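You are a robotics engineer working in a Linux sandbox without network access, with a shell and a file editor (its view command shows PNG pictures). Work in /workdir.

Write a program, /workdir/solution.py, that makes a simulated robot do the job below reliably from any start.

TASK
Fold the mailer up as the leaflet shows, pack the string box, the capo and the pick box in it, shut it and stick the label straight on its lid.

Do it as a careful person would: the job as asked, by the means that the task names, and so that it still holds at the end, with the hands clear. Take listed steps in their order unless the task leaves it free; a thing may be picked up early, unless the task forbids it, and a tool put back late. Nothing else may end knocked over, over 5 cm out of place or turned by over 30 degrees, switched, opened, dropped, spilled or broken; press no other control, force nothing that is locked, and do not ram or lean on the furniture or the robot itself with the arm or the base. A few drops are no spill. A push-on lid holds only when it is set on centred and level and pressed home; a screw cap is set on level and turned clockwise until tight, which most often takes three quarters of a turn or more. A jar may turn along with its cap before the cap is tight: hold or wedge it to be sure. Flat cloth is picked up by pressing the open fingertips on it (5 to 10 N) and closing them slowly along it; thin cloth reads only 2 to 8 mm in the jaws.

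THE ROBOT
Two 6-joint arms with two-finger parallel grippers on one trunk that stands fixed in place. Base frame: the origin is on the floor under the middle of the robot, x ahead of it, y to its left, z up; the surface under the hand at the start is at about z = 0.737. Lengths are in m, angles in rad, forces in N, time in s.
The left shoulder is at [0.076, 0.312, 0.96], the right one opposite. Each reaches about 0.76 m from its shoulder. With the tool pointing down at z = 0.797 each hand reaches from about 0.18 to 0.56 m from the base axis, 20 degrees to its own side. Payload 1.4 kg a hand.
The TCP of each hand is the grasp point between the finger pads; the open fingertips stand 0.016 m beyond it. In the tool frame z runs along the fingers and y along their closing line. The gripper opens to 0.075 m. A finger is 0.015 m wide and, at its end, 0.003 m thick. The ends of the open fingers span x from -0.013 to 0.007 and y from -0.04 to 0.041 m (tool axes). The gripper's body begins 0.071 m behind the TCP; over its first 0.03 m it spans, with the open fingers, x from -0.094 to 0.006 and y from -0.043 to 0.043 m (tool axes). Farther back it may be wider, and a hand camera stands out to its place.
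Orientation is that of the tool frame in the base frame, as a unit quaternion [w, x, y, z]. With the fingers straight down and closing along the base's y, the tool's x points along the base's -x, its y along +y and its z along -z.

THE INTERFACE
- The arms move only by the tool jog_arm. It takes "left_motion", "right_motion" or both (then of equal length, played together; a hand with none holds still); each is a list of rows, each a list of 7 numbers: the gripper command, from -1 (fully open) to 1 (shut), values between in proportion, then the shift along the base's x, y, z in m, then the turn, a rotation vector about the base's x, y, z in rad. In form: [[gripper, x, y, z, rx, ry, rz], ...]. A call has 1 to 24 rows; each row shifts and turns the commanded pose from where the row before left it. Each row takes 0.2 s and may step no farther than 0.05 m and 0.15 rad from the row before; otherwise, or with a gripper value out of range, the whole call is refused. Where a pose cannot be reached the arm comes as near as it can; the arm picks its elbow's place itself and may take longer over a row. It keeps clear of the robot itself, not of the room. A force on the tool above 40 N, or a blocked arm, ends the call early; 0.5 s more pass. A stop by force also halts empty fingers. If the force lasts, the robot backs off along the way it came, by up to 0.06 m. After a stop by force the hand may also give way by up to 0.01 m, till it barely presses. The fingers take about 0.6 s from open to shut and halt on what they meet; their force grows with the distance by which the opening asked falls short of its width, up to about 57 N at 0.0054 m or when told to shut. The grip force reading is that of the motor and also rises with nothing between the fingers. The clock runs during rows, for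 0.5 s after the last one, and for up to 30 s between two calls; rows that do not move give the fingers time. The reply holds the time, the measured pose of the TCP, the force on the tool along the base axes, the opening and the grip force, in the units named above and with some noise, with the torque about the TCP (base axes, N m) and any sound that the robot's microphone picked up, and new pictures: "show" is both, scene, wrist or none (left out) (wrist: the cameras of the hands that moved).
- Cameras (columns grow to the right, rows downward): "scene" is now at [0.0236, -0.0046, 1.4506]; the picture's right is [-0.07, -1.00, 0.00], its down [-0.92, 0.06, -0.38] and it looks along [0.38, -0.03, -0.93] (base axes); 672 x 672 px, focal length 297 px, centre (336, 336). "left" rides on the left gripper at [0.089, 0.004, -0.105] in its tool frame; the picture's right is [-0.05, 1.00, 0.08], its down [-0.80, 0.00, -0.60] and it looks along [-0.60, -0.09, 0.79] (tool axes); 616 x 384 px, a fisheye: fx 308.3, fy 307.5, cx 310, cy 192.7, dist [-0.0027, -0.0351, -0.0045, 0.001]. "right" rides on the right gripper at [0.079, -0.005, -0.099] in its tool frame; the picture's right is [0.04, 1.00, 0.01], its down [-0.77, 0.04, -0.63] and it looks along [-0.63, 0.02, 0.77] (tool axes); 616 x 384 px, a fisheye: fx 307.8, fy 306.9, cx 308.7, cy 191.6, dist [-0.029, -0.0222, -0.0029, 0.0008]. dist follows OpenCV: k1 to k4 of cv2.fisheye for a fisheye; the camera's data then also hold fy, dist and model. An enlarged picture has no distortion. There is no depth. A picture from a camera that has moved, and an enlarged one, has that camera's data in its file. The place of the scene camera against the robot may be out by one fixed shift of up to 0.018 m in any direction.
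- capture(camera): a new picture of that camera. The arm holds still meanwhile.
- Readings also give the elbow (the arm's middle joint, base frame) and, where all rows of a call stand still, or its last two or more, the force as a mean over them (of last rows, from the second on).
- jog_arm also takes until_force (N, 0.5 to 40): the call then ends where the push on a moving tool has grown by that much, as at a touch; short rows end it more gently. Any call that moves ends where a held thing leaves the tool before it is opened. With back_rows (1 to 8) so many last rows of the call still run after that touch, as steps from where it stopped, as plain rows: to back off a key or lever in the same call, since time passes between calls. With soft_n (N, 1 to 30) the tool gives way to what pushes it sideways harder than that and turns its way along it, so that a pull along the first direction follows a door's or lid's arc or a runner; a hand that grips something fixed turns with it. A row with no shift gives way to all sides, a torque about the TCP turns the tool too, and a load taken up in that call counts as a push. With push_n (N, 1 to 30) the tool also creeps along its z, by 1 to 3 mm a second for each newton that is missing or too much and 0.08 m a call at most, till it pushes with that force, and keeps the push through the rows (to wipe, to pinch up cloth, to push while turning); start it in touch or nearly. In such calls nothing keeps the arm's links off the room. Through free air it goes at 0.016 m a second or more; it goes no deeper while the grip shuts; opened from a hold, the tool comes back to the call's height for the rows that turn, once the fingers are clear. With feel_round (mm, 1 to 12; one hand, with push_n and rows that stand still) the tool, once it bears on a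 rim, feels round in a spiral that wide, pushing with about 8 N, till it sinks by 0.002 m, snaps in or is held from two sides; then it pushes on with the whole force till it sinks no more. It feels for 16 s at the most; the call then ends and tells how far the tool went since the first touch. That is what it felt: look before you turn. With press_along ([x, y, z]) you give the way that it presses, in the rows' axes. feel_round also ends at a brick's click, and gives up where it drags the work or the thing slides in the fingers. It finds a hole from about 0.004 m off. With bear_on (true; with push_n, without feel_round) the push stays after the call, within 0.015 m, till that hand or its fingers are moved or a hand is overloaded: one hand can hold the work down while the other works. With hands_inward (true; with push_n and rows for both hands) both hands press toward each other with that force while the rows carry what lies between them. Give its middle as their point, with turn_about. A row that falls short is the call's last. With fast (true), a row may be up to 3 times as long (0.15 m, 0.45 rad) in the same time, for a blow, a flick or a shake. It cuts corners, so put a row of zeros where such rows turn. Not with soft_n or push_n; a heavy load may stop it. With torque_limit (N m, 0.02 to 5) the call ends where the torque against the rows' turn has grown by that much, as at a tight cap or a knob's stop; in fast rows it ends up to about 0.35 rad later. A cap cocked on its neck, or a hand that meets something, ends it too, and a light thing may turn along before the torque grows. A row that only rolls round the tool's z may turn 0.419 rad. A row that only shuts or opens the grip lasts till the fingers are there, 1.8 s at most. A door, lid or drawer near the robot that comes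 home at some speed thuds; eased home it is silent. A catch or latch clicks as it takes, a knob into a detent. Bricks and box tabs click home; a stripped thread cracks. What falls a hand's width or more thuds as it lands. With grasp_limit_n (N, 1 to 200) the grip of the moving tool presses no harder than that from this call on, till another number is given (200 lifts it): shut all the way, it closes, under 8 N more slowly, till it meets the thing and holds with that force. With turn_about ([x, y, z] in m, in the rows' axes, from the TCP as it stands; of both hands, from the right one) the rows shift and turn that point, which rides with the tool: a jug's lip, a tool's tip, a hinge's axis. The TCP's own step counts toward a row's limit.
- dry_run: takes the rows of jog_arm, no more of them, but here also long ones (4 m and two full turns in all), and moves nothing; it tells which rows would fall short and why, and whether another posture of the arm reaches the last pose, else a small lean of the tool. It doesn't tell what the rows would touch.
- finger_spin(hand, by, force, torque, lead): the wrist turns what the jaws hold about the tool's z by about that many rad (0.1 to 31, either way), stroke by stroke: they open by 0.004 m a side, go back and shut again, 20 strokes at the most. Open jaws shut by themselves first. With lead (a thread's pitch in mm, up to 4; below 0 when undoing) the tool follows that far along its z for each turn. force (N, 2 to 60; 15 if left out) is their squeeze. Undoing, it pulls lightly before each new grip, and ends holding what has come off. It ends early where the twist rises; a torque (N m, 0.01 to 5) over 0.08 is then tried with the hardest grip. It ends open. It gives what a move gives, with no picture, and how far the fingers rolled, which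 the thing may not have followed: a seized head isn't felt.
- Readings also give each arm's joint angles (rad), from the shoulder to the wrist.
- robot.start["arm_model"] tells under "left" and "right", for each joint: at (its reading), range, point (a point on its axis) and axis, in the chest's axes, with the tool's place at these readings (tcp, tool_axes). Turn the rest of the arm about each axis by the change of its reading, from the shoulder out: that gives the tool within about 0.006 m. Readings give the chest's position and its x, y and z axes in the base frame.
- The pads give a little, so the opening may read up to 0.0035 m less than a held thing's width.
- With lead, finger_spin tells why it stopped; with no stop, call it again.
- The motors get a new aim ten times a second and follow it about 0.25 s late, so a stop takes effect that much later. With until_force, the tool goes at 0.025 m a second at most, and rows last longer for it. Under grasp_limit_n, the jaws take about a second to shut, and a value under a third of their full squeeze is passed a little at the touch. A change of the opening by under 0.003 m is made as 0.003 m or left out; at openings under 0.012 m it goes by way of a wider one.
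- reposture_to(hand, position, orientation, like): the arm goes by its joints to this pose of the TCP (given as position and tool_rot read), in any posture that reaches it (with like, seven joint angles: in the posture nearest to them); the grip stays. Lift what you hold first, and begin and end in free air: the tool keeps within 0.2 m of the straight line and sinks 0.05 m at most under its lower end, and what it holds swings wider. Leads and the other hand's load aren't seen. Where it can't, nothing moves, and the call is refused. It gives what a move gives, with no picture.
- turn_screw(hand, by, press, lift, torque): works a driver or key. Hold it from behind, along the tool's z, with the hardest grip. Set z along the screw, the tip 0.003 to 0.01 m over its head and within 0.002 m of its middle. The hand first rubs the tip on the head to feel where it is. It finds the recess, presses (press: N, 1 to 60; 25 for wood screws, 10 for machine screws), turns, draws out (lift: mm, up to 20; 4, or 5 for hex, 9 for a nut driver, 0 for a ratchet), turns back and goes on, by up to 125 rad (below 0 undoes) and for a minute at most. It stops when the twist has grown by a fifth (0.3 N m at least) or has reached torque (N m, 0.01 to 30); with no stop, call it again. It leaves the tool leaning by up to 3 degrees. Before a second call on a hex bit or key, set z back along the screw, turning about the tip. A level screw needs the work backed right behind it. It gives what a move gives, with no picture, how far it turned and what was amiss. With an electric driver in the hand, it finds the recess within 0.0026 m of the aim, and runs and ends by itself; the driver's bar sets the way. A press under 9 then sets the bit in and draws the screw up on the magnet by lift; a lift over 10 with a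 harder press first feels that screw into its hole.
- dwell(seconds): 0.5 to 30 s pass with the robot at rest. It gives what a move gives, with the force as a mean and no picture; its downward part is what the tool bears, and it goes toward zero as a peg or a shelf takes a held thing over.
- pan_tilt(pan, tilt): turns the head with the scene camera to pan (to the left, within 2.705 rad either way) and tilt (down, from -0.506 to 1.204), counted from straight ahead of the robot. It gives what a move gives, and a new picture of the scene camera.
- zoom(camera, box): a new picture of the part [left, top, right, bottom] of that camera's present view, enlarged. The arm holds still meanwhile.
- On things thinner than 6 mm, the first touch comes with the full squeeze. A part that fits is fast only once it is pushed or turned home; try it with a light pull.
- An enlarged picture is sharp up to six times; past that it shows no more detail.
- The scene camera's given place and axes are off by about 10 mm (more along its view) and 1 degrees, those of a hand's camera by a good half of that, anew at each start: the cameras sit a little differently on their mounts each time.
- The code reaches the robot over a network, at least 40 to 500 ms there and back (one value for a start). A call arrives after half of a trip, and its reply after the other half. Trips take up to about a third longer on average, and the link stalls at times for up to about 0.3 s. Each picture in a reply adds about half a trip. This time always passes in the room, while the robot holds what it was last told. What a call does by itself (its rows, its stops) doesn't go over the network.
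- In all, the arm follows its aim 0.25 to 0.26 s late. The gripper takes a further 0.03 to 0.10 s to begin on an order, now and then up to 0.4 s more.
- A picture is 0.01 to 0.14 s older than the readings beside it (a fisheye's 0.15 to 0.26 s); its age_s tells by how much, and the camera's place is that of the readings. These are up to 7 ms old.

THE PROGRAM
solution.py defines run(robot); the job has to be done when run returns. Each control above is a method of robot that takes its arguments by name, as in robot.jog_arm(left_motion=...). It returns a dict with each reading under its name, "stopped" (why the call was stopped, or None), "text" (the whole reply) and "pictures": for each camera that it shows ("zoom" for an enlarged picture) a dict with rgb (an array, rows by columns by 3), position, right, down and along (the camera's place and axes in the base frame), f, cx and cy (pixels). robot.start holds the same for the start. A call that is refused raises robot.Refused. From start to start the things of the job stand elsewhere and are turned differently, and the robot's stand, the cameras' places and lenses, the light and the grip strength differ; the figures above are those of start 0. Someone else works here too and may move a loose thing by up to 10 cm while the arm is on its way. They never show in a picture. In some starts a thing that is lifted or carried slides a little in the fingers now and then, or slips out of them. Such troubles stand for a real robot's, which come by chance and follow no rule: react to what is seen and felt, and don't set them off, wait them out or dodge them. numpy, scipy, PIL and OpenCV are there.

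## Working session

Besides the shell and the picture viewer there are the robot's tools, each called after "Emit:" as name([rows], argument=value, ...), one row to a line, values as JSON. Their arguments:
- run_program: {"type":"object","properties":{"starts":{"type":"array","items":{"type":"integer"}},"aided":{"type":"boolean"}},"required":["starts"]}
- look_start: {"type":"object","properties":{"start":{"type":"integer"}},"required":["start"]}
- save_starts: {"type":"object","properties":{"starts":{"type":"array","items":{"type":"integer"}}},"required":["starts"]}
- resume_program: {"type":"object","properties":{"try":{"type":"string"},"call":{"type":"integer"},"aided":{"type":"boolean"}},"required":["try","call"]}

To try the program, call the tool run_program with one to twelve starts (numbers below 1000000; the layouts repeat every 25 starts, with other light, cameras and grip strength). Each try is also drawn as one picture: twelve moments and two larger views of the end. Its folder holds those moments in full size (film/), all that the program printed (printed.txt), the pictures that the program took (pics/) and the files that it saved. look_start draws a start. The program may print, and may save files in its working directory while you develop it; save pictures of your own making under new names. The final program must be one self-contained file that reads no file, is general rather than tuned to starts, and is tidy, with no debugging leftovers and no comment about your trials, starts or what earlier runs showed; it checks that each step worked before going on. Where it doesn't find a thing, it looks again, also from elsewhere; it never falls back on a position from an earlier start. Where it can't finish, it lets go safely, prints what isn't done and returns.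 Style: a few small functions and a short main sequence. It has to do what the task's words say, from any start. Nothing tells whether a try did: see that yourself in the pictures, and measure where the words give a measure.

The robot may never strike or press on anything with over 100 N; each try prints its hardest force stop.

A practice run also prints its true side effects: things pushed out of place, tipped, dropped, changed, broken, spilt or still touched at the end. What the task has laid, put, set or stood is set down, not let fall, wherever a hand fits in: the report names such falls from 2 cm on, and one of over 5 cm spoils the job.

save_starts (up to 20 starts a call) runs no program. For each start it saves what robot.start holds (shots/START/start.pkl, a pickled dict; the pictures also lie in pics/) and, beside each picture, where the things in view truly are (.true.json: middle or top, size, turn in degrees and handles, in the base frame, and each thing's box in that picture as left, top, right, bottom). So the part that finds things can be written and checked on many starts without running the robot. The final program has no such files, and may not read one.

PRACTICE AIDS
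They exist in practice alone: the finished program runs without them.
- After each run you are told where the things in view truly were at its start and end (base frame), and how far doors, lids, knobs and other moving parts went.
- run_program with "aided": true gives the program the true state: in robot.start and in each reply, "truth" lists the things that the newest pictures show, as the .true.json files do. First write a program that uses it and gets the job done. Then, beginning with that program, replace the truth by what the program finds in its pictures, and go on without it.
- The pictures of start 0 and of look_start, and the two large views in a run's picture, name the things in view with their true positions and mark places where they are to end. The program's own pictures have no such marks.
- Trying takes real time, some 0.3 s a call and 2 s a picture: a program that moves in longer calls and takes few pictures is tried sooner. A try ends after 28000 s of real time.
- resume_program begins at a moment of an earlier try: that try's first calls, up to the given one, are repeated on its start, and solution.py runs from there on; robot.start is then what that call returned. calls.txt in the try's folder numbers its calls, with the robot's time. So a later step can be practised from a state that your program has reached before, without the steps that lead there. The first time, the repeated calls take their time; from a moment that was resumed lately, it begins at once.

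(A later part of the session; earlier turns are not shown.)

```bash
cd /workdir && cat src/d_world.py src/e_rig.py
```

```text
# ---------------------------------------------------------------- what the pictures tell

def hand_blocks(gap):
    """Corners of the convex blocks that make up a hand, from the point between the fingertips (m)."""
    def block(*slices):
        return A([(x, y, z) for z, xs, ys in slices for x in xs for y in ys]) / 1000
    g = gap * 500
    return [block((0, (-6, 7), (s * g, s * (g + 2.5))), (-20, (-21, 7), (s * g, s * (g + 6))),
                  (-72, (-80, 7), (s * g, s * (g + 26))), (-87, (-90, 7), (s * g, s * (g + 26)))) for s in (1, -1)] + [
        block((-85, (-93, 9), (-max(45, g + 28), max(45, g + 28))), (-112, (-93, 9), (-45, 45))),
        block((-112, (-75, -9), (-33, 33)), (-215, (-75, -9), (-33, 33))),
        block((-140, (-12, -10), (-7, 7)), (-152, (-12, -10), (-7, 7)), (-120, (85, 87), (-7, 7)), (-135, (95, 97), (-7, 7))),
        block((-108, (70, 112), (-22, 22)), (-152, (70, 112), (-22, 22)))]


HAND_CORNERS, CORNER_SPREAD = (np.concatenate(hand_blocks(gap))[np.r_[8:16, 24:64]] for gap in (0, 0.075))
CORNER_SPREAD = (CORNER_SPREAD - HAND_CORNERS) / 0.075


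class World:
    """A running estimate, with its covariance, of the arms' and cameras' errors and of the mailer's state."""

    OFFSET = {"left": slice(0, 6), "right": slice(6, 12)}           # joint offsets
    PLAY = {"left": slice(12, 18), "right": slice(18, 24)}          # the joints' play in the newest picture
    MOUNT = {"left": slice(24, 30), "right": slice(30, 36), "scene": slice(36, 42)}
    BOX = slice(42, 48)                                             # x, y, z, two tilts, yaw
    FOLDS = slice(48, 48 + len(CREASES))

    def __init__(self, arms):
        self.arms = arms
        joints, mount = rad([1, 0.8, 0.8, 1.5, 1.5, 2.5]), [0.005] * 3 + [0.008] * 3
        spread = np.r_[joints, joints, np.zeros(12), mount, mount, [0.012] * 3, [0.015] * 3, np.zeros(6 + len(CREASES))]
        self.x, self.P = np.zeros(len(spread)), np.diag(spread ** 2 + 1e-12)

    def reset(self, index, value, spread):
        self.x[index] = value
        self.P[index, :] = self.P[:, index] = 0
        k = np.arange(len(self.x))[index]
        self.P[k, k] = np.square(spread) + 1e-12

    def loosen(self, shift=0.004, turn=2.0):
        """Allow for the mailer having slid on the table."""
        k = self.BOX.start + A([0, 1, 5])
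        self.P[k, k] += A([shift, shift, rad(turn)]) ** 2

    def expect(self, spread, **degrees):
        for name, angle in degrees.items():
            self.reset(self.FOLDS.start + CREASES.index(name), rad(angle), rad(spread))

    def angle(self, name):
        return np.degrees(self.x[self.FOLDS][CREASES.index(name)])

    def box(self, x=None):
        b = (self.x if x is None else x)[self.BOX]
        return rot([0, 0, b[5]]) @ rot([b[3], b[4], 0]), b[:3].copy()

    def panels(self, x=None):
        return fold((self.x if x is None else x)[self.FOLDS], *self.box(x))

    def card(self, without=(), **degrees):
        """Points all over the mailer, as it is and on the way to these crease angles."""
        now = self.x[self.FOLDS]
        later = [rad(degrees[name]) if name in degrees else angle for name, angle in zip(CREASES, now)]
        return np.concatenate([PANEL_POINTS[name] @ R.T + t for angles in np.linspace(now, later, 6 if degrees else 1)
                               for name, (R, t) in fold(angles, *self.box()).items() if name not in without])

    def true_pose(self, hand, q, p, R, x=None, bend=None):
        """Where something that rides on a hand truly is, given where the readings put it."""
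        x = self.x if x is None else x
        arm = self.arms[hand]
        p0, R0 = arm.forward(q)[:2]
        p1, R1 = arm.forward(q + x[self.OFFSET[hand]] + x[self.PLAY[hand]] + (arm.sag(q) if bend is None else bend))[:2]
        return p1 + R1 @ R0.T @ (p - p0), R1 @ R0.T @ R

    def aim(self, view, x=None):
        """Put a picture's camera where it truly was."""
        x = self.x if x is None else x
        p, R = view.told
        if view.name in HANDS:
            p, R = self.true_pose(view.name, view.q[view.name], p, R, x, view.bend)
        mount = x[self.MOUNT[view.name]]
        view.p, view.R = p + R @ mount[:3], R @ rot(mount[3:])
        return view

    def update(self, measure, active, weigh):
        """One step of an iterated Kalman filter; self.prior holds the belief before the measurement."""
        x0, P0 = self.prior
        miss = measure(self.x)
        J = np.zeros((len(miss), len(x0)))
        for k in active:
            J[:, k] = (measure(self.x + 1e-5 * (np.arange(len(x0)) == k)) - miss) / 1e-5
        step = np.zeros(len(x0))
        for _ in range(5):
            Jw = J.T * weigh(miss + J @ step)
            P = np.linalg.solve(np.eye(len(x0)) + P0 @ Jw @ J, P0)
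            step = x0 - self.x - P @ Jw @ (miss + J @ (x0 - self.x))
        self.x, self.P = self.x + step, (P + P.T) / 2
        return miss + J @ step

    def free(self, *slices):
        """The numbers in these parts of the state that are not known exactly."""
        k = np.concatenate([np.arange(len(self.x))[s] for s in slices])
        return k[np.diag(self.prior[1])[k] > 1e-10]

    def edges(self, x=None):
        """Points, directions and outward normals of the edge samples, and their panels' normals."""
        moves = list(self.panels(x).values())
        R, t = A([m[0] for m in moves])[EDGE_PANEL], A([m[1] for m in moves])[EDGE_PANEL]
        way = np.einsum("nij,nj->ni", R, EDGE_WAY)
        return np.einsum("nij,nj->ni", R, EDGE_POINT) + t, way, np.cross(way, R[:, :, 2]), R[:, :, 2]

    def card_along(self, origin, X):
        """For the rays from origin through X: how far along (X is at 1) they first meet a panel, and which."""
        best, which = np.full(len(X), np.inf), np.full(len(X), -1)
        for k, (name, (R, t)) in enumerate(self.panels().items()):
            o, d = (origin - t) @ R, (X - origin) @ R
            s = (CARD / 2000 - o[2]) / np.where(np.abs(d[:, 2]) < 1e-9, 1e-9, d[:, 2])
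            hit, poly = (o[:2] + s[:, None] * d[:, :2]) * 1000, A(PANELS[name][3], float)
            a, b = poly[None], np.roll(poly, -1, 0)[None]
            u, v = hit[:, :1], hit[:, 1:]
            crossed = ((a[..., 1] > v) != (b[..., 1] > v)) & (
                u < a[..., 0] + (v - a[..., 1]) * (b[..., 0] - a[..., 0]) / (b[..., 1] - a[..., 1] + 1e-9))
            nearer = (crossed.sum(1) % 2 == 1) & (s > 0) & (s < best)
            best[nearer], which[nearer] = s[nearer], k
        return best, which

    def hand_mask(self, view):
        """The pixels of a picture that the hands and wrists may cover."""
        mask = np.zeros(view.rgb.shape[:2], np.uint8)
        for hand in HANDS:
            p, R, points, _ = self.arms[hand].forward(view.q[hand] + self.x[self.OFFSET[hand]])
            blocks = [p + b @ R.T for b in hand_blocks(view.gap[hand])[:3 if hand == view.name else None]]
            if hand != view.name:
                cube = A([(x, y, z) for x in (-1, 1) for y in (-1, 1) for z in (-1, 1)]) * 0.036
                blocks += [np.r_[points[j] + cube, points[j + 1] + cube] for j in (2, 3, 4)]
            for b in blocks:
                if (((b - view.p) @ view.R[:, 2]) > 0.005).all():
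                    uv = np.clip(view.project(b), -5000, 5000)
                    cv2.fillConvexPoly(mask, cv2.convexHull(uv.astype(np.int32)), 1)
        return cv2.dilate(mask, np.ones((7, 7), np.uint8))

    def outline_in(self, view):
        """The mailer's edges in a picture: pixel, outward normal, height on the cut face, visibility, backdrop."""
        X, way, out, normal = self.edges()
        uv = self.aim(view).project(X)
        along = unit(view.project(X + way * 1e-3) - uv + 1e-9)
        n = np.c_[along[:, 1], -along[:, 0]]
        n *= np.sign(((view.project(X + out * 1e-3) - uv) * n).sum(1) + 1e-9)[:, None]
        sight = unit(view.p - X)
        facing = (normal * sight).sum(1)
        lift = np.where((out * sight).sum(1) > 0, 0, np.sign(facing) * CARD / 2000)
        reach = np.linalg.norm(view.p - X, axis=1)
        hidden = (1 - self.card_along(view.p, X - out * 1e-3)[0]) * reach > 0.004
        behind = self.card_along(view.p, view.p + view.ray(uv + n * 0.003 * view.f[0] / reach[:, None]))[1]
        visible = view.sees(uv) & ~hidden & (np.abs(facing) > 0.12) & (sample(self.hand_mask(view), uv) == 0)
        return view.project(X + normal * lift[:, None]), n, lift, visible, behind

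    def see(self, view, reaches=(10, 6, 4, 2.5, 2), least=0.55):
        """Fit the mailer's outline to a picture; gives the share of its visible edge that was found."""
        own = [self.MOUNT[view.name]]
        if view.name in HANDS:
            self.reset(self.PLAY[view.name], 0, rad([0.15, 0.08, 0.08, 0.2, 0.15, 0.3]))
            own += [self.OFFSET[view.name], self.PLAY[view.name]]
        self.prior = self.x.copy(), self.P.copy()
        active, brown = self.free(*own, self.BOX, self.FOLDS), brownness(view.rgb)
        if view.shift is not None:
            self.x[own[0]][3:] += view.shift
        for reach in reaches:
            uv, n, lift, visible, behind = self.outline_in(view)
            visible &= ~EDGE_CREASE & (behind < 0)
            s = np.arange(-reach, reach + 0.1, 0.25)
            inner, outer = (sample(brown, uv[:, None] + n[:, None] * (s + side)[:, None]) for side in (-1, 1))
            best = (inner - outer).argmax(1)
            found = visible & ((inner - outer).max(1) > 0.1) & (best > 0) & (best < len(s) - 1)
            target = uv + n * (s[best] - 0.2)[:, None]

            def measure(x):
                X, _, _, normal = self.edges(x)
                return ((self.aim(view, x).project(X + normal * lift[:, None]) - target) * n).sum(1)[found]
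            miss = self.update(measure, active, lambda r: 0.5 / (1 + (r / (reach / 3)) ** 2) ** 2)
        found[found] = np.abs(miss) < 1.3
        view.marks = uv, visible, found
        share = found.sum() / max(visible.sum(), 40)
        if share < least:
            self.x, self.P = self.prior
        self.aim(view)
        return share

    def search_turn(self, view):
        """The turn of a camera that best lays the mailer's outline on the picture."""
        uv, n, _, visible, behind = self.outline_in(view)
        use = visible & ~EDGE_CREASE & (behind < 0)
        brown, d = cv2.GaussianBlur(brownness(view.rgb), (0, 0), 2), view.ray(uv[use])
        shifts = np.stack(np.meshgrid(*[np.arange(-42, 43, 3)] * 2), -1).reshape(-1, 1, 2)
        options = []
        for roll in rad(np.arange(-6, 7, 2)):
            at = view.project(view.p + d @ rot(view.R[:, 2] * roll)) + shifts
            score = np.clip(sample(brown, at - n[use] * 4) - sample(brown, at + n[use] * 4), -0.1, 0.35).mean(1)
            du, dv = shifts[score.argmax(), 0] / view.f
            options.append((score.max(), dv, -du, -roll))
        return A(max(options)[1:])

    def search_box(self, view, far, turn):
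        """Move the mailer on the table to where its outline best fits a picture."""
        _, _, _, visible, behind = self.outline_in(view)
        use = visible & ~EDGE_CREASE & (behind < 0)
        X, _, out, _ = (a[use] for a in self.edges())
        brown, middle = cv2.GaussianBlur(brownness(view.rgb), (0, 0), 2), self.box()[1]
        shifts = A([(x, y, 0) for x, y in product(np.arange(-far, far + 1e-6, 0.004), repeat=2)])
        options = []
        for yaw in rad(np.arange(-turn, turn + 1, 2)):
            inner, outer = (sample(brown, view.project((X + out * side - middle) @ rot(UP * yaw).T + middle + shifts[:, None]))
                            for side in (-0.005, 0.005))
            score = np.clip(inner - outer, -0.1, 0.35).sum(1)
            options.append((score.max(), *shifts[score.argmax()], 0, 0, yaw))
        self.x[self.BOX] += max(options)[1:]
        self.loosen(0.01, 3)

    def see_fingertips(self, views):
        """Tie a hand's camera to its open fingertips, from those pictures that show them against the card."""
        view = views[-1]
        p, R = view.tool
        tips = A([p + R @ [0.0065, s * (view.gap[view.name] / 2 + 0.002), 0] for s in (-1, 1)])

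        def predict(x):
            mount = x[self.MOUNT[view.name]]
            view.p, view.R = view.told[0] + view.told[1] @ mount[:3], view.told[1] @ rot(mount[3:])
            return view.project(tips)
        found = []
        for uv in predict(self.x):
            window = uv + A([(du, dv) for du in (-22, 0, 22) for dv in (-22, 0, 22)])
            clear = [v for v in views if (self.card_along(self.aim(v).p, v.p + v.ray(window))[1] >= 0).all()]
            found.append(np.median([find_fingertip(v.rgb, uv) for v in clear], axis=0) if clear else [np.nan] * 2)
        found = A(found)
        use = ~np.isnan(found)
        self.prior = self.x.copy(), self.P.copy()
        self.update(lambda x: (predict(x) - found)[use], self.free(self.MOUNT[view.name]), lambda r: 2 / (1 + (r / 8) ** 2))
        return use.all()


def find_fingertip(rgb, uv):
    """The top of the dark finger near uv, seen against card."""
    u, v = np.round(uv).astype(int) - 22
    crop = rgb[v:v + 52, u:u + 44].astype(np.float32)
    red = cv2.resize(cv2.GaussianBlur(crop[..., 0] * 1.5 - crop[..., 2], (0, 0), 0.6), None, fx=4, fy=4, interpolation=cv2.INTER_CUBIC)
    dark = red < (np.percentile(red[-40:], 10) + np.median(red[:40])) / 2
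    _, labels, stats, _ = cv2.connectedComponentsWithStats(dark.astype(np.uint8))
    rows, cols = np.nonzero(labels == 1 + stats[1:, cv2.CC_STAT_AREA].argmax())
    return A([u + (cols[rows < rows.min() + 5].mean() + 0.5) / 4 - 0.5, v + rows.min() / 4 - 0.5])


class View(Camera):
    """A picture together with the robot's readings at that moment."""

    def __init__(self, picture, name, readings, arms):
        super().__init__(picture)
        self.name, self.told, self.shift = name, (self.p, self.R), None
        self.q = {h: A(readings[h + "_joint angles"])[JOINTS] for h in HANDS}
        self.gap = {h: readings[h + "_finger_gap"] for h in HANDS}
        if name in HANDS:
            self.tool, self.bend = read_pose(readings, name), arms[name].sag(self.q[name])


def read_pose(readings, hand):
    R = Rotation.from_quat(np.roll(readings[hand + "_tool_rot"], -1)).as_matrix()
    return A(readings[hand + "_position"]) + R @ TIP, R

# ---------------------------------------------------------------- moving

OPEN = 0.075


class Pose(NamedTuple):
    """A waypoint: the point between the fingertips, the tool's axes, the opening and the force to press with."""
    p: np.ndarray
    R: np.ndarray
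    gap: float = 0.0
    force: np.ndarray = np.zeros(3)

    def toward(self, other, share):
        return Pose(self.p + (other.p - self.p) * share, rot(rotvec(other.R @ self.R.T) * share) @ self.R,
                    other.gap, self.force + (other.force - self.force) * share)

    def moved(self, by=0.0, **changes):
        return self._replace(p=self.p + by, **changes)


class Rig:
    """The robot, moved by true fingertip poses."""

    def __init__(self, robot):
        self.robot, self.now = robot, dict(robot.start)
        self.arms = {h: Arm(self.now, h) for h in HANDS}
        self.world = World(self.arms)
        self.sent = {h: read_pose(self.now, h) for h in HANDS}      # the command, as the readings would give it
        self.goal = {h: Pose(*self.sent[h], OPEN) for h in HANDS}   # where the fingertips are meant to be
        self.obstacles = {"robot": (A([0, 0, 0.868]), np.eye(3), A([0.185, 0.5, 0.035]))}    # middle, axes, half size
        self.trim = {h: np.zeros(3) for h in HANDS}                 # what is added to make up for friction

    def call(self, control, **arguments):
        self.now.update(getattr(self.robot, control)(**arguments))
        return self.now

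    def joints(self, hand):
        return A(self.now[hand + "_joint angles"])[JOINTS]

    def pose(self, hand):
        self.world.reset(self.world.PLAY[hand], 0, 0)
        return self.world.true_pose(hand, self.joints(hand), *read_pose(self.now, hand))

    def lag(self, hand):
        """How far the fingertips stay behind the command: what they press with."""
        return self.sent[hand][0] - read_pose(self.now, hand)[0]

    def command_for(self, hand, pose):
        """The command that brings the fingertips to a true pose and makes them press as wanted."""
        arm, offset = self.arms[hand], self.world.x[self.world.OFFSET[hand]]
        q = arm.inverse(pose.p, pose.R)
        q += arm.give(q, pose.force) - offset - arm.sag(q)
        if arm.slack(q) < -0.03:
            raise Trouble(f"the {hand} hand cannot reach {np.round(pose.p, 3).tolist()}")
        return arm.forward(np.clip(q, arm.range[:, 0] + 0.01, arm.range[:, 1] - 0.01))[:2]

    def interpolate(self, ways, step, turn, last):
        """Cut the hands' ways into steps that they take together."""
        steps = {h: [] for h in ways}
        for k in range(max(map(len, ways.values()))):
            to = {h: way[min(k, len(way) - 1)] for h, way in ways.items()}
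            n = max(max((np.linalg.norm(to[h].p - last[h].p) + 0.002 * np.linalg.norm(to[h].force - last[h].force)) / step,
                        np.linalg.norm(rotvec(to[h].R @ last[h].R.T)) / turn, k == 0 or to[h].gap != last[h].gap) for h in ways)
            for h in ways:
                steps[h] += [last[h].toward(to[h], s) for s in np.linspace(0, 1, int(np.ceil(n - 1e-3)) + 1)[1:]]
            last = to
        return steps

    def move(self, ways, step=0.035, turn=0.13, wait=0, **options):
        """Take the hands along their waypoints. Tells whether they went the whole way."""
        rows, states = {}, {}
        for hand, steps in self.interpolate(ways, step, turn, self.goal).items():
            p0, R0 = self.sent[hand]
            rows[hand], states[hand] = [], []
            for pose in steps + steps[-1:] * wait:
                p1, R1 = self.command_for(hand, pose.moved(self.trim[hand]))
                shift, spin = p1 - R1 @ TIP - (p0 - R0 @ TIP), rotvec(R1 @ R0.T)
                shift, spin = shift / max(1, np.linalg.norm(shift) / 0.0499), spin / max(1, np.linalg.norm(spin) / 0.1499)
                p0, R0 = p0 - R0 @ TIP + shift + rot(spin) @ R0 @ TIP, rot(spin) @ R0
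                rows[hand].append([float(n) for n in (1 - 2 * pose.gap / OPEN, *shift, *spin)])
                states[hand].append(((p0, R0), pose))
        for k in range(0, len(rows[hand]), 24):
            self.call("jog_arm", **{h + "_motion": rows[h][k:k + 24] for h in rows}, **options)
            halted = [h for h in rows if self.now["stopped"] or h + " hand out of reach" in self.now["text"]]
            for h in rows:
                self.sent[h], self.goal[h] = states[h][k:k + 24][-1]
            for h in halted:
                self.sent[h], self.trim[h] = read_pose(self.now, h), np.zeros(3)
                self.goal[h] = Pose(*self.pose(h), self.goal[h].gap)
            if halted:
                return False
        return True

    def shift(self, hand, by, **options):
        return self.move({hand: [self.goal[hand].moved(by, force=np.zeros(3))]}, **options)

    def settle(self, *hands, within=0.0008):
        """Make up for the joints' friction, in free air."""
        for _ in range(4):
            miss = {h: self.goal[h].p - self.pose(h)[0] for h in hands}
            miss = {h: m for h, m in miss.items() if np.linalg.norm(m) > within}
            if not miss:
                return
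            for h in miss:
                self.trim[h] = np.clip(self.trim[h] + miss[h], -0.008, 0.008)
            self.move({h: [self.goal[h]] for h in miss})

    def track(self, hand, way, most=0.03, **options):
        """Follow waypoints against a load, making up for the arm's give after each."""
        for pose in way:
            self.move({hand: [pose]}, **options)
            trim = self.trim[hand] + 0.8 * (pose.p - self.pose(hand)[0])
            self.trim[hand] = trim / max(1, np.linalg.norm(trim) / most)

    def rate(self, hand, options, card, tips):
        """Cost, least room and ball centres of a hand's options (dislike, waypoints), leaving the other arm out."""
        arm, first = self.arms[hand], 0 if tips else 2
        p, R, gap, force = (A([[pose[k] for pose in way] for _, way in options]) for k in range(4))
        q = arm.inverse(p, R)
        sent = q + arm.give(q, force) - self.world.x[self.world.OFFSET[hand]]
        slack, centres = np.minimum(arm.slack(q), arm.slack(sent)).min(1), arm.balls(q, gap)
        c, r = centres[:, :, first:], RADII[first:]
        lowest = (R[:, :, 2] @ HAND_CORNERS.T + gap[..., None] * (R[:, :, 2] @ CORNER_SPREAD.T)).min(2) + p[..., 2]
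        room = 2 * (lowest - self.at(0, 0, 4)[2])
        for middle, axes, half in self.obstacles.values():
            beyond = np.abs((centres - middle) @ axes) - half
            room = np.minimum(room, (np.linalg.norm(np.maximum(beyond, 0), axis=3) + np.minimum(beyond.max(3), 0) - RADII).min(2))
        near = (cKDTree(card).query(c, distance_upper_bound=0.06)[0] - r).min(2)
        cost = A([o[0] for o in options]) + short(room, 0.02, 0.006).max(1) + short(near, 0.008, 0.005).sum(1) + short(slack, 0.2, 0.07)
        return np.where(slack > 0.01, cost, np.inf), room.min(1), np.stack([centres, arm.balls(sent, gap)], 2)

    def best(self, options, cards=None, tips=False):
        """Of each hand's options (dislike, waypoints) those that together are least disliked and least crowded."""
        one, two = sorted(HANDS, key=lambda h: len(options.get(h, ())))
        cards = {**dict.fromkeys(HANDS, self.world.card()), **(cards or {})}
        (cost1, room1, balls1), (cost2, room2, balls2) = (
            self.rate(h, options[h], cards[h], tips) if h in options else
            (np.zeros(1), np.ones(1), self.rate(h, [(0, [self.goal[h]])], cards[h], tips)[2]) for h in (one, two))
        least, room = np.inf, -1
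        for i in np.argsort(cost1)[:30]:
            for rivals in np.array_split(np.argsort(cost2), 1 + len(cost2) // 100):
                rivals = rivals[cost1[i] + cost2[rivals] < least]
                if not len(rivals):
                    break
                apart = distance_apart(balls1[i], balls2[rivals])
                cost = cost1[i] + cost2[rivals] + short(apart, 0.04, 0.006)
                if cost.min() < least:
                    j = rivals[cost.argmin()]
                    least, choice, room = cost.min(), {one: i, two: j}, min(room1[i], room2[j], apart[cost.argmin()])
        if room < -0.003:
            raise Trouble("the arms have no room for this move")
        self.verdict = least, room, choice
        return {h: options[h][choice[h]][1] for h in options}

    def travel(self, targets):
        """Take the hands to these poses through free air."""
        def ways(hand):
            arm, a, b = self.arms[hand], self.goal[hand], targets[hand]
            q0, q1 = arm.inverse(a.p, a.R), arm.inverse(b.p, b.R)
            for lift, aside, fold_in in product((0, 0.07, 0.15, 0.25, 0.4, 0.6), (0, 0.15, 0.35), (0, 0.5, 1)):
                detour = A([-aside, -lift * (1 + fold_in), lift * fold_in * 1.2, 0, 0, 0])
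                q = q0 + np.outer([0, 0, 0.15, 0.3, 0.5, 0.7, 0.85, 1, 1], q1 - q0) + np.outer([0.5, *[1] * 7, 0.5], detour)
                q = np.clip(q, arm.range[:, 0] + 0.13, arm.range[:, 1] - 0.13)
                yield 4 * np.abs(detour).sum(), [Pose(p, R, b.gap) for p, R in zip(*arm.forward(q)[:2])] + [b]
        if not self.move(self.best({h: list(ways(h)) for h in targets}, tips=True), step=0.045, turn=0.145):
            raise Trouble("an arm was stopped on its way")

    def view(self, name):
        return View(self.call("capture", camera=name)["pictures"][name], name, self.now, self.arms)

    def close_view(self, centre, half):
        """An enlarged picture of the scene around a point."""
        head = self.head
        head.p, head.R = head.told
        uv, size = head.project(centre), head.f[0] * half / ((centre - head.p) @ head.R[:, 2])
        corner = np.clip(uv - size, 0, A(head.rgb.shape[1::-1]) - 1 - 2 * size).astype(int)
        box = [int(n) for n in (*corner, *(corner + int(2 * size)))]
        return View(self.call("zoom", camera="scene", box=box)["pictures"]["zoom"], "scene", self.now, self.arms)

    def turn_head(self, pan, tilt):
        self.head = View(self.call("pan_tilt", pan=pan, tilt=tilt)["pictures"]["scene"], "scene", self.now, self.arms)
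        return self.head

    # Places and ways in the mailer's frame (mm, degrees).

    def at(self, u, v, w=0):
        R, t = self.world.box()
        return t + R @ A([u, v, w]) / 1000

    def way(self, u, v, w=0):
        return self.world.box()[0] @ unit([u, v, w])

    def follow(self, way, box):
        """Waypoints that were laid out for the mailer's earlier place, taken along to where it is now."""
        R, t = self.world.box()
        turn = R @ box[0].T
        return [Pose(t + turn @ (pose.p - box[1]), turn @ pose.R, pose.gap, turn @ pose.force) for pose in way]

    def local(self, p):
        R, t = self.world.box()
        return (p - t) @ R * 1000
```

```bash
cd /workdir && cat src/f_fold.py src/g_walls.py src/h_sides.py dev/dbg.py; cat mo mk.py m.py
```

```text
# ---------------------------------------------------------------- handling card

SIDE = {"left": -1, "right": 1}
OTHER = {"left": "right", "right": "left"}
LEANS = [(tilt, leaning([np.cos(toward), np.sin(toward), 0], tilt, roll)) for tilt in (0, 15, 30, 43, 55)
         for toward in rad(np.arange(0, 360 if tilt else 1, 30)) for roll in range(-120, 121, 30)]


class Hinge:
    """Places and tool axes about a point of a crease as it lies now (mm, degrees; 0 is unfolded)."""

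    def __init__(self, rig, name, place, side=1):
        parent, (u, v), (a, b), _ = PANELS[name]
        R, t = rig.world.panels()[parent]
        self.point = t + R @ A([place if a else u, v if a else place, CARD / 2]) / 1000
        self.axis, self.flat = R @ [a, b, 0] * side, R @ [-b, a, 0] * side

    def along(self, angle):
        return rot(self.axis * rad(angle)) @ self.flat

    def at(self, radius, angle, ahead=0.0):
        return self.point + (self.along(angle) * radius + self.along(angle + 90) * ahead) / 1000

    def tool(self, angle, lean, camera):
        """The hand stands out at this angle, closes across the crease, leans along it and has its camera that way."""
        return frame(-self.along(angle) - self.axis * np.tan(rad(lean)), x=self.axis * camera)

    def pushing(self, length, angle, R, gap, overlap=14):
        """The pose in which one open finger's pad, reaching that far over the panel's far edge, holds it at this angle."""
        z, y = R[:, 2], R[:, 1] * np.sign(np.cross(R[:, 1], R[:, 2]) @ self.axis)
        inward = z / np.linalg.norm(np.cross(z, self.axis)) if z @ self.along(angle + 90) < 0 else -self.along(angle)
        return Pose(self.at(length, angle, -CARD / 2) + inward * overlap / 1000 + y * gap / 2, R, gap)

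    def turned(self, pose, angle, force=0.0):
        R = rot(self.axis * rad(angle))
        arm = R @ (pose.p - self.point)
        return Pose(self.point + arm, R @ pose.R, pose.gap, force * unit(np.cross(self.axis, arm)))


def pin_options(rig, spots, force):
    """Ways for a hand to hold the card down at one of these spots (dislike, u, v)."""
    return [(dislike + (tilt / 35) ** 2, [Pose(p + 0.02 * UP, R), Pose(p, R, 0.0, -force * UP)])
            for dislike, u, v in spots for p in [rig.at(u, v, CARD)] for tilt, R in LEANS]


def above(pose, height=0.015):
    return pose.moved(UP * height, force=np.zeros(3))


def press_down(rig, poses):
    """Touch the card first and only then bear on it, so that it does not slide."""
    rig.move({h: [above(p, 0.004), above(p, -0.003), p] for h, p in poses.items()}, step=0.008)


def let_up(rig, *hands):
    rig.move({h: [above(rig.goal[h], 0), above(rig.goal[h], 0.02)] for h in hands}, step=0.015)


def set_to(rig, hand, options, spots, force, handled, **degrees):
    """Choose a hand's way, bring it to the beginning, and let the other hand hold the card down clear of the fold."""
    other, world = OTHER[hand], rig.world
    ways = rig.best({hand: options, other: pin_options(rig, spots, force)}, {hand: world.card(handled), other: world.card(**degrees)})
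    rig.travel({hand: ways[hand][0], other: ways[other][0]})
    press_down(rig, {other: ways[other][1]})
    return ways[hand]


def slide(rig, shift, turn):
    """Carry the flat blank over the table under both hands."""
    R0, t0 = rig.world.box()
    motion = [(rot(UP * turn * s), t0 + shift * s) for s in np.linspace(0, 1, 5)]
    options = {h: [] for h in HANDS}
    for hand, (u, v) in product(HANDS, [(-125, 0), (125, 0), (-70, -88), (70, -88), (-70, 88), (70, 88), (0, -88), (0, 140)]):
        track = [t + R @ R0 @ A([u, v, CARD]) / 1000 for R, t in motion]
        dislike = 3 + SIDE[hand] * (track[2] - motion[2][1])[1] / 0.04
        options[hand] += [(dislike + (tilt / 25) ** 2, [Pose(p, R, 0.0, -5 * UP) for p in track]) for tilt, R in LEANS[::2] if dislike < 3]
    ways = rig.best(options)
    rig.travel({h: above(way[0]) for h, way in ways.items()})
    press_down(rig, {h: way[0] for h, way in ways.items()})
    rig.move({h: [b.moved(force=2.5 * unit(b.p - a.p + 1e-9) - 5 * UP) for a, b in zip(way, way[1:])] + way[-1:]
              for h, way in ways.items()}, step=0.012)
    let_up(rig, *HANDS)
    rig.world.x[rig.world.BOX] += [*shift, 0, 0, turn]
    rig.world.loosen(0.01, 4)


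def prise_way(hinge, radius, angle, lean, camera, grip=4.5):
    """One finger's pad presses on a flat panel's cut edge and takes it up by friction."""
    R = hinge.tool(84, lean, camera)
    finger = R[:, 1] * np.sign(R[:, 1] @ hinge.flat) * 0.025 - UP * 0.006 * abs(np.sin(rad(lean)))

    def pose(r, a, height, inward=0.0, lift=0.0):
        return Pose(hinge.at(radius + r, a) + UP * (height - CARD / 2) / 1000 - finger, R, 0.05,
                    lift * hinge.along(a + 90) - inward * hinge.along(a))
    return [pose(7, 0, 22), pose(4, 0, 4), pose(4, 0, -2), pose(4, 0, -1, 0, -1.5), pose(-1, 0, -1, grip, -1.5)] + [
        pose(-1, angle * s, 0, grip, 1) for s in (0.1, 0.3, 0.5, 0.75, 1)]


def prise(rig, hand, way):
    rig.move({hand: way[:2]})
    rig.settle(hand, within=0.0012)
    rig.move({hand: way[2:6]}, step=0.004)
    rig.move({hand: way[6:]}, step=0.01)


FINGER_EDGES = np.concatenate([np.linspace(b[k], b[k + 4], 12) for b in hand_blocks(0)[:2] for k in range(12)])


def sweep_way(hinge, radius, angles, R, depth, out=None):
    """Shut fingers push a panel round its crease. They reach behind it by depth, past its far edge or the one facing out."""
    hull = FINGER_EDGES @ R.T * 1000

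    def pose(angle):
        behind = hull[hull @ (hinge.along(angle) if out is None else out) < depth]
        return Pose(hinge.at(radius, angle, -(behind @ hinge.along(angle + 90)).max()), R)
    return [pose(a) for a in angles]
# ---------------------------------------------------------------- front and back walls

END = {"left": "L", "right": "R"}
FORE = {"front": -1, "back": 1}


def tilted(rig, toward, tilt, camera):
    """Tool axes for a hand that leans by tilt toward a way (u, v), with its camera toward a way (u, v, w)."""
    return frame(-rig.way(*toward) * np.sin(rad(tilt)) - UP * np.cos(rad(tilt)), x=rig.way(*camera))


def ear_handle_options(rig, hand, wall):
    """Ways to prise an ear up, take it by its faces, tip its wall up with it and press it flat again."""
    name, crease, f = wall[0] + "ear" + END[hand], Hinge(rig, wall, 0), FORE[wall]
    edge, ear = Hinge(rig, name, 82 * f), Hinge(rig, name, 87 * f)
    for slant, lean, camera, lift in product((-8, 0, 8), (-24, -12, 0, 12, 24), (1, -1), (44, 54)):
        R, way = ear.tool(56, lean, camera), prise_way(edge, 57.2, 56, slant, camera, 3.5)
        way += [ear.pushing(r, 0, R, 0.07, 0).moved(UP * h) for r, h in ((70, 0.03), (63, 0.004), (45, 0.004))] + [Pose(ear.at(25, 56), R)]
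        way += [crease.turned(way[-1], a) for a in (lift / 2, lift)]
        way += [way[-1].moved(-0.045 * way[-1].R[:, 2], gap=0.04)]
        way += [Pose(rig.at(SIDE[hand] * u, f * v, w), way[0].R) for u, v, w in ((128, 58, 70), (132, 64, 30), (138, 69, 4))]
        yield (slant / 5) ** 2 + abs(lean) / 20 + (54 - lift) / 5, way


def front_sweep_options(rig, hand, peak):
    """Ways to push the front wall up and over with one open finger."""
    start = rig.world.angle("front")
    for u, lean, camera, first in product((45, 70), (-30, -15, 0, 15, 30), (1, -1), (62, 72)):
        wall = Hinge(rig, "front", SIDE[hand] * u)
        way = [wall.pushing(55, a, wall.tool(np.interp(a, (20, 110), (first, 92)), lean, camera), 0.04).moved(force=f * wall.along(a + 90))
               for a, f in zip(np.linspace(start, peak, 9), [0] + [3.5] * 8)]
        yield (lean / 20) ** 2 + first / 10 - 6, [way[0].moved(rig.way(0, -1) * 0.012 + UP * h) for h in (0.045, 0)] + way


def lid_sweep_options(rig, hand, peak):
    """Ways to take the lid, and the back wall with it, up and over by a finger behind its wing."""
    s, start = SIDE[hand], rig.world.angle("back")
    for near, far, tilt, first in product((-0.6, -0.35, -0.1), (-0.1, 0.1), (60, 70), (54, 64)):
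        way = []
        for angle in (start - 3, *np.linspace(start + 10, peak, 9)):
            def varied(*values):
                return np.interp(angle, (start, 40, 70, 100), values)
            R = tilted(rig, (s, varied(near, near / 2, far, far)), varied(first, 80, 75, tilt), (0, -1, 0))
            u = varied(113, 110, 103, 96)
            pose = sweep_way(Hinge(rig, "back", s * u), varied(130, 130, 125, 115), [angle], R, 133 - u, rig.way(s, 0))[0]
            way.append(pose.moved(UP * max(0, rig.at(0, 0, 3)[2] - pose.p[2])))
        yield (64 - first) / 5 - 2 * near - 4 * far, [way[0].moved(rig.way(s, 0, 0.8) * 0.06), way[0].moved(rig.way(s, 0, 0.2) * 0.03)] + way + [
            way[-3], way[-5], way[-5].moved(rig.way(s, 0) * 0.055)]
# ---------------------------------------------------------------- ears and side walls

def ear_fold_options(rig, hand, wall, peak):
    """Ways to push an ear of a standing wall round with the shut fingers."""
    s, f = SIDE[hand], FORE[wall]
    name = wall[0] + "ear" + END[hand]
    ear, upward = Hinge(rig, name, 86 * f), Hinge(rig, wall, 0).along(rig.world.angle(wall))
    for tilt, toward, roll in product((10, 25, 40), (-0.5, 0, 0.5), range(-120, 121, 30)):
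        R = leaning(rig.way(s, toward), tilt, roll)
        way = sweep_way(ear, 43, np.linspace(rig.world.angle(name) - 16, peak, 9), R, 21, upward)
        yield (tilt / 40) ** 2, [way[0].moved(-0.04 * R[:, 2])] + way + [way[-2].moved(-0.045 * R[:, 2])]
# ---- development helpers
import pickle,base64,zlib,time
np.set_printoptions(suppress=True,precision=1,linewidth=170)
_call=Rig.call
def _c(self,control,**k):
    r=_call(self,control,**k); self.n=getattr(self,'n',0)+1
    if control=='jog_arm':
        extra=[l for l in r['text'].split('\n') if l and not l.startswith(('t:','left_','right_','chest','head','truth','left joints','right joints','pictures','stops so far'))]
        if r['stopped'] or extra:
            print('  !',self.n,r['stopped'],[e[:12]+'..'+e[-100:] for e in extra]); self.bad=getattr(self,'bad',0)+('reach' in r['text'])
            if self.bad>3: raise SystemExit
    return r
Rig.call=_c
def mark(rig,name):
    d={k:v for k,v in rig.__dict__.items() if k not in('robot','now','arms','world','head')}
    d['goal']={h:tuple(g) for h,g in rig.goal.items()}
    d['W']={k:v for k,v in rig.world.__dict__.items() if k not in('arms','prior')}
    d['arms']={h:a.__dict__ for h,a in rig.arms.items()}; d['now']={k:v for k,v in rig.now.items() if k not in('pictures','truth')}
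    if hasattr(rig,'head'): d['head']={k:(v if k!='rgb' else v.shape) for k,v in rig.head.__dict__.items() if k!='marks'}
    pickle.dump(d,open(f'mark_{name}.pkl','wb')); print('mark',name,rig.n,'t',rig.now['t'])
def restore(robot):
    if type(robot).__name__=="Mock": robot.resume(pickle.loads(zlib.decompress(base64.b64decode(STATE))))
    d=pickle.loads(zlib.decompress(base64.b64decode(STATE))); rig=Rig.__new__(Rig); rig.robot=robot; rig.arms={}
    for h,a in d.pop('arms').items(): rig.arms[h]=Arm.__new__(Arm); rig.arms[h].__dict__=a
    for a in rig.arms.values(): a.p,a.R,a.points,a.axes=a.forward(a.UPRIGHT); a.at=a.UPRIGHT
    rig.world=World(rig.arms); rig.world.__dict__.update(d.pop('W'))
    if 'head' in d: rig.head=View.__new__(View); rig.head.__dict__=d.pop('head'); rig.head.rgb=np.zeros(rig.head.rgb,np.uint8)
    rig.__dict__.update(d); rig.now.update(robot.start)
    rig.goal={h:Pose(*g) if len(g)>2 else Pose(*g,OPEN) for h,g in rig.goal.items()}; return rig
def things(rig):
    t=rig.now.get('truth',[]); t=t['things'] if isinstance(t,dict) else t
    return {x['name']:x for x in t}
SHORT={'front wall':'front','back wall':'back','lid':'lid','tuck flap':'tuck'}
for s_,k_ in(('right','R'),('left','L')):
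    for a_,b_ in(('front ear','fear'),('back ear','bear'),('outer wall','outer'),('wall top','top'),('inner wall','inner'),('lid wing','wing')): SHORT[s_+' '+a_]=b_+k_
def angles(rig):
    return {SHORT[n[7:]]:t['now'] for n,t in things(rig).items() if n.startswith('mailer') and 'now' in t}
LAST={}
def tell(rig,tag=''):
    T=things(rig); m=T.get('mailer'); s=''
    if m: s=f"box {(A(m['centre'])*1000).round().astype(int)} yaw {m['yaw']:.0f} tilt {m['tilt']}"
    if s==LAST.get('box'): s=''
    else: LAST['box']=s
    a={k:v for k,v in sorted(angles(rig).items()) if abs(v-LAST.get(k,0))>1.5}; LAST.update(a)
    print(' ',rig.n,tag,s,' '.join(f'{k}={v:.0f}' for k,v in a.items()))
def show(rig,h,tag=''):
    R=rig.world.box()[0]
    print(rig.n,tag,h[0],'at',rig.local(rig.pose(h)[0]),'lag',rig.lag(h)@R*1000,'F',A(rig.now[h+'_wrist_force'])@R,'gap %.1f'%(rig.now[h+'_finger_gap']*1000))
def peek(rig,u,v,w=20,half=.13,tag=''):
    V=rig.close_view(rig.at(u,v,w),half); tell(rig,tag); return V
def overlay(rig,view,name):
    im=view.rgb.copy(); uv,vis,good=view.marks
    for q,g in zip(uv[vis],good[vis]): cv2.circle(im,(int(round(q[0])),int(round(q[1]))),1,(0,255,0) if g else (255,0,0),-1)
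    cv2.imwrite(f'ov_{rig.n:03d}_{name}.png',im[...,::-1])
def T(rig,du,dv,tilt,x=None,y=None):
    """tool leaning toward (du,dv) by tilt"""
    d=rig.way(du,dv); z=-d*np.sin(rad(tilt))-UP*np.cos(rad(tilt))
    return frame(z,x=None if x is None else rig.way(*x),y=None if y is None else rig.way(*y))
LOG=[]
def logq(rig,h):
    q=rig.joints(h); arm=rig.arms[h]; p,R,pts,ax=arm.forward(q); pr,Rr=read_pose(rig.now,h); ps,Rs=rig.sent[h]
    qc,_=arm.inverse(p+ps-pr,Rs@Rr.T@R,q,0); F=A(rig.now[h+'_wrist_force']); Tq=A(rig.now[h+'_wrist_torque']); tcp=A(rig.now[h+'_position'])
    tau=np.cross(ax,tcp-pts)@F+ax@Tq; LOG.append(np.r_[qc-q,tau]); pickle.dump(LOG,open('logq.pkl','wb'))
def true_obstacles(rig):
    T=things(rig)
    for n in('string box','capo','pick box'):
        if n in T: t=T[n]; rig.obstacles[n]=(A(t['centre']),rot(UP*rad(t['yaw'])),A(t['size'])/2)
    if 'label' in T:
        t=T['label']; R=rot(UP*rad(t['yaw'])); rig.obstacles['feeder']=(A(t['centre'])+R@[0,.026,-.036],R,A([.06,.071,.04]))
_best=Rig.best
def describe(rig,P):
    R=rig.world.box()[0].T@P.R; b=-R[:,2]
    return f"{rig.local(P.p).round().astype(int)} tilt {np.degrees(np.arccos(b[2])):.0f}@{np.degrees(np.arctan2(b[1],b[0])):.0f} cam@{np.degrees(np.arctan2(R[1,0],R[0,0])):.0f}"
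def _b(self,options,*a,**k):
    t=time.process_time(); w=_best(self,options,*a,**k); c,room,ch=self.verdict
    if not k.get('tips') or c>8: print('  plan cost %.1f room %.0f'%(c,room*1000),'%.1fs'%(time.process_time()-t),'travel' if k.get('tips') else ' | '.join(f'{h[0]} d{options[h][ch[h]][0]:.1f} '+describe(self,w[h][0]) for h in w))
    return w
Rig.best=_b
def relook(rig,h,way):
    w=rig.world; box=w.box(); v=rig.view(h); w.expect(2,**{k:a for k,a in angles(rig).items() if abs(a-w.angle(k))>.7}); w.loosen(); s=w.see(v); overlay(rig,v,h[0]); print('  relook %.2f'%s,(w.box()[1]-box[1])*1000); return rig.follow(way,box)
def st(rig,h,ps,step=.008,tag='',**k):
    rig.move({h:ps},step=step,**k); rig.view(h); R=rig.world.box()[0]
    print(tag,rig.local(rig.pose(h)[0]).round().astype(int),'F',(A(rig.now[h+'_wrist_force'])@R).round().astype(int),'lag',(rig.lag(h)@R*1000).round().astype(int),'g%.1f'%(rig.now[h+'_finger_gap']*1000),end=''); tell(rig)
def look(rig,tag='',half=.27):
    w=rig.world; v=rig.close_view(rig.at(0,40,30),half); w.expect(2,**{k:a for k,a in angles(rig).items() if abs(a-w.angle(k))>.7}); w.search_box(v,.024,8); s=w.see(v); overlay(rig,v,'s'); tell(rig,tag); print('      seen %.2f'%s,w.x[w.BOX][:3]*1000,np.degrees(w.x[w.BOX][5]).round(1))
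def tr(rig,h,ps,step=.012,tag='',pic=True,**k):
    for p in ps:
        rig.track(h,[p],step=step,**k); R=rig.world.box()[0]
        if pic: rig.view(h)
        else: rig.close_view(rig.at(0,20,30),.2)
        print(tag,rig.local(rig.pose(h)[0]).round().astype(int),'e',((p.p-rig.pose(h)[0])@R*1000).round().astype(int),'F',A(rig.now[h+'_wrist_force'])@R,'lag',(rig.lag(h)@R*1000).round().astype(int),'g%.1f'%(rig.now[h+'_finger_gap']*1000),end=''); tell(rig)
def moment(rig,h,hinge):
    F=A(rig.now[h+'_wrist_force']); Tq=A(rig.now[h+'_wrist_torque']); tcp=A(rig.now[h+'_position'])
    return -(Tq+np.cross(tcp-hinge.point,F))@hinge.axis
def why(rig,h,options,card=None,n=4):
    card=rig.world.card() if card is None else card
    cost,room,balls=rig.rate(h,options,card,False); arm=rig.arms[h]
    sl=[arm.slack(arm.inverse(A([p.p for p in o[1]]),A([p.R for p in o[1]]))).min() for o in options]
    for i in np.lexsort((-A(sl),cost))[:n]:
        way=options[i][1]; q=arm.inverse(A([p.p for p in way]),A([p.R for p in way])); S=np.minimum(q-arm.range[:,0],arm.range[:,1]-q); c=balls[i,:,0]
        def at(M): k=np.unravel_index(M.argmin(),M.shape); return '%.0f@%d/%d'%(M.min()*1000,*k)
        s='table '+at((c[...,2]-RADII-rig.at(0,0)[2])+(np.arange(len(RADII))<2))
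        for name,(middle,axes,half) in rig.obstacles.items():
            b=np.abs((c-middle)@axes)-half; D=np.linalg.norm(np.maximum(b,0),axis=2)+np.minimum(b.max(2),0)-RADII
            if D.min()<.02: s+=f' {name} '+at(D)
        print('  why',h[0],i,'cost %.1f d%.1f'%(cost[i],options[i][0]),'slack',at(S),s,'card',at(cKDTree(card).query(c)[0]-RADII+(np.arange(len(RADII))<2)),'|',describe(rig,way[len(way)//2]),'>',describe(rig,way[-1]))
_b1=Rig.best
def _b2(self,options,cards=None,**k):
    try: w=_b1(self,options,cards,**k)
    except Trouble:
        for h in options: why(self,h,options[h],(cards or {}).get(h))
        raise
    if self.verdict[0]>10:
        for h in options: why(self,h,[options[h][self.verdict[2][h]]],(cards or {}).get(h))
    return w
Rig.best=_b2
#!/bin/sh
./mk.py "$@" && python3 dev/mock.py ${S:-13} | grep -E "plan|mock|ERR|!|why"
#!/usr/bin/env python3
# mk.py EXP [RUN MARK]: build solution.py from src + dev/dbg.py + dev/EXP.py (+ embedded state)
import sys,glob,os,pickle,zlib,base64
from m import rundir
s=''.join(open(f).read()+'\n' for f in sorted(glob.glob('src/*.py')))+open('dev/dbg.py').read()+'\n'
if len(sys.argv)>2:
    d=rundir(sys.argv[2]); b=open(f'{d}/mark_{sys.argv[3]}.pkl','rb').read()
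    s+='STATE=%r\n'%base64.b64encode(zlib.compress(b)); print('resume',os.path.basename(d),'call',pickle.loads(b)['n'])
else: s+='STATE=None\n'
s+=open(f'dev/{sys.argv[1]}.py').read()
open('solution.py','w').write(s); compile(s,'s','exec')
import sys,glob,os,re
from PIL import Image,ImageDraw
# usage: m.py RUN(or 'last') width cols pattern...   (pattern: glob on pic names, or index range a-b)
def rundir(x):
    if x=='last': return sorted(glob.glob('runs/*'),key=os.path.getmtime)[-1]
    return sorted(glob.glob('runs/'+x+'*'))[-1] if not os.path.isdir('runs/'+x) else 'runs/'+x
if __name__=='__main__':
    d=rundir(sys.argv[1]); w=int(sys.argv[2]); cols=int(sys.argv[3]); fs=[]
    for p in sys.argv[4:]:
        if '/' in p: fs+=sorted(glob.glob(d+'/'+p))
        elif re.match(r'^\d+-\d+(:\w+)?$',p):
            r,*k=p.split(':'); a,b=map(int,r.split('-')); fs+=[f for f in sorted(glob.glob(d+'/pics/*'+(k[0] if k else '')+'.png')) if a<=int(os.path.basename(f).split('_')[0])<=b]
        else: fs+=sorted(glob.glob(d+'/pics/'+p+'*.png'))
    ims=[Image.open(f).convert('RGB') for f in fs]
    ims=[i.resize((w,int(i.height*w/i.width)),Image.LANCZOS) for i in ims]
    rows=[ims[i:i+cols] for i in range(0,len(ims),cols)]
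    H=sum(max(i.height for i in r) for r in rows); M=Image.new('RGB',(w*min(cols,len(ims)),H)); y=0;k=0
    for r in rows:
        for j,i in enumerate(r):
            ImageDraw.Draw(i).text((3,3),os.path.basename(fs[k])[:-4],fill=(255,255,0)); M.paste(i,(j*w,y));k+=1
        y+=max(i.height for i in r)
    M.save('/tmp/a.png'); print(d,len(fs),M.size)
```

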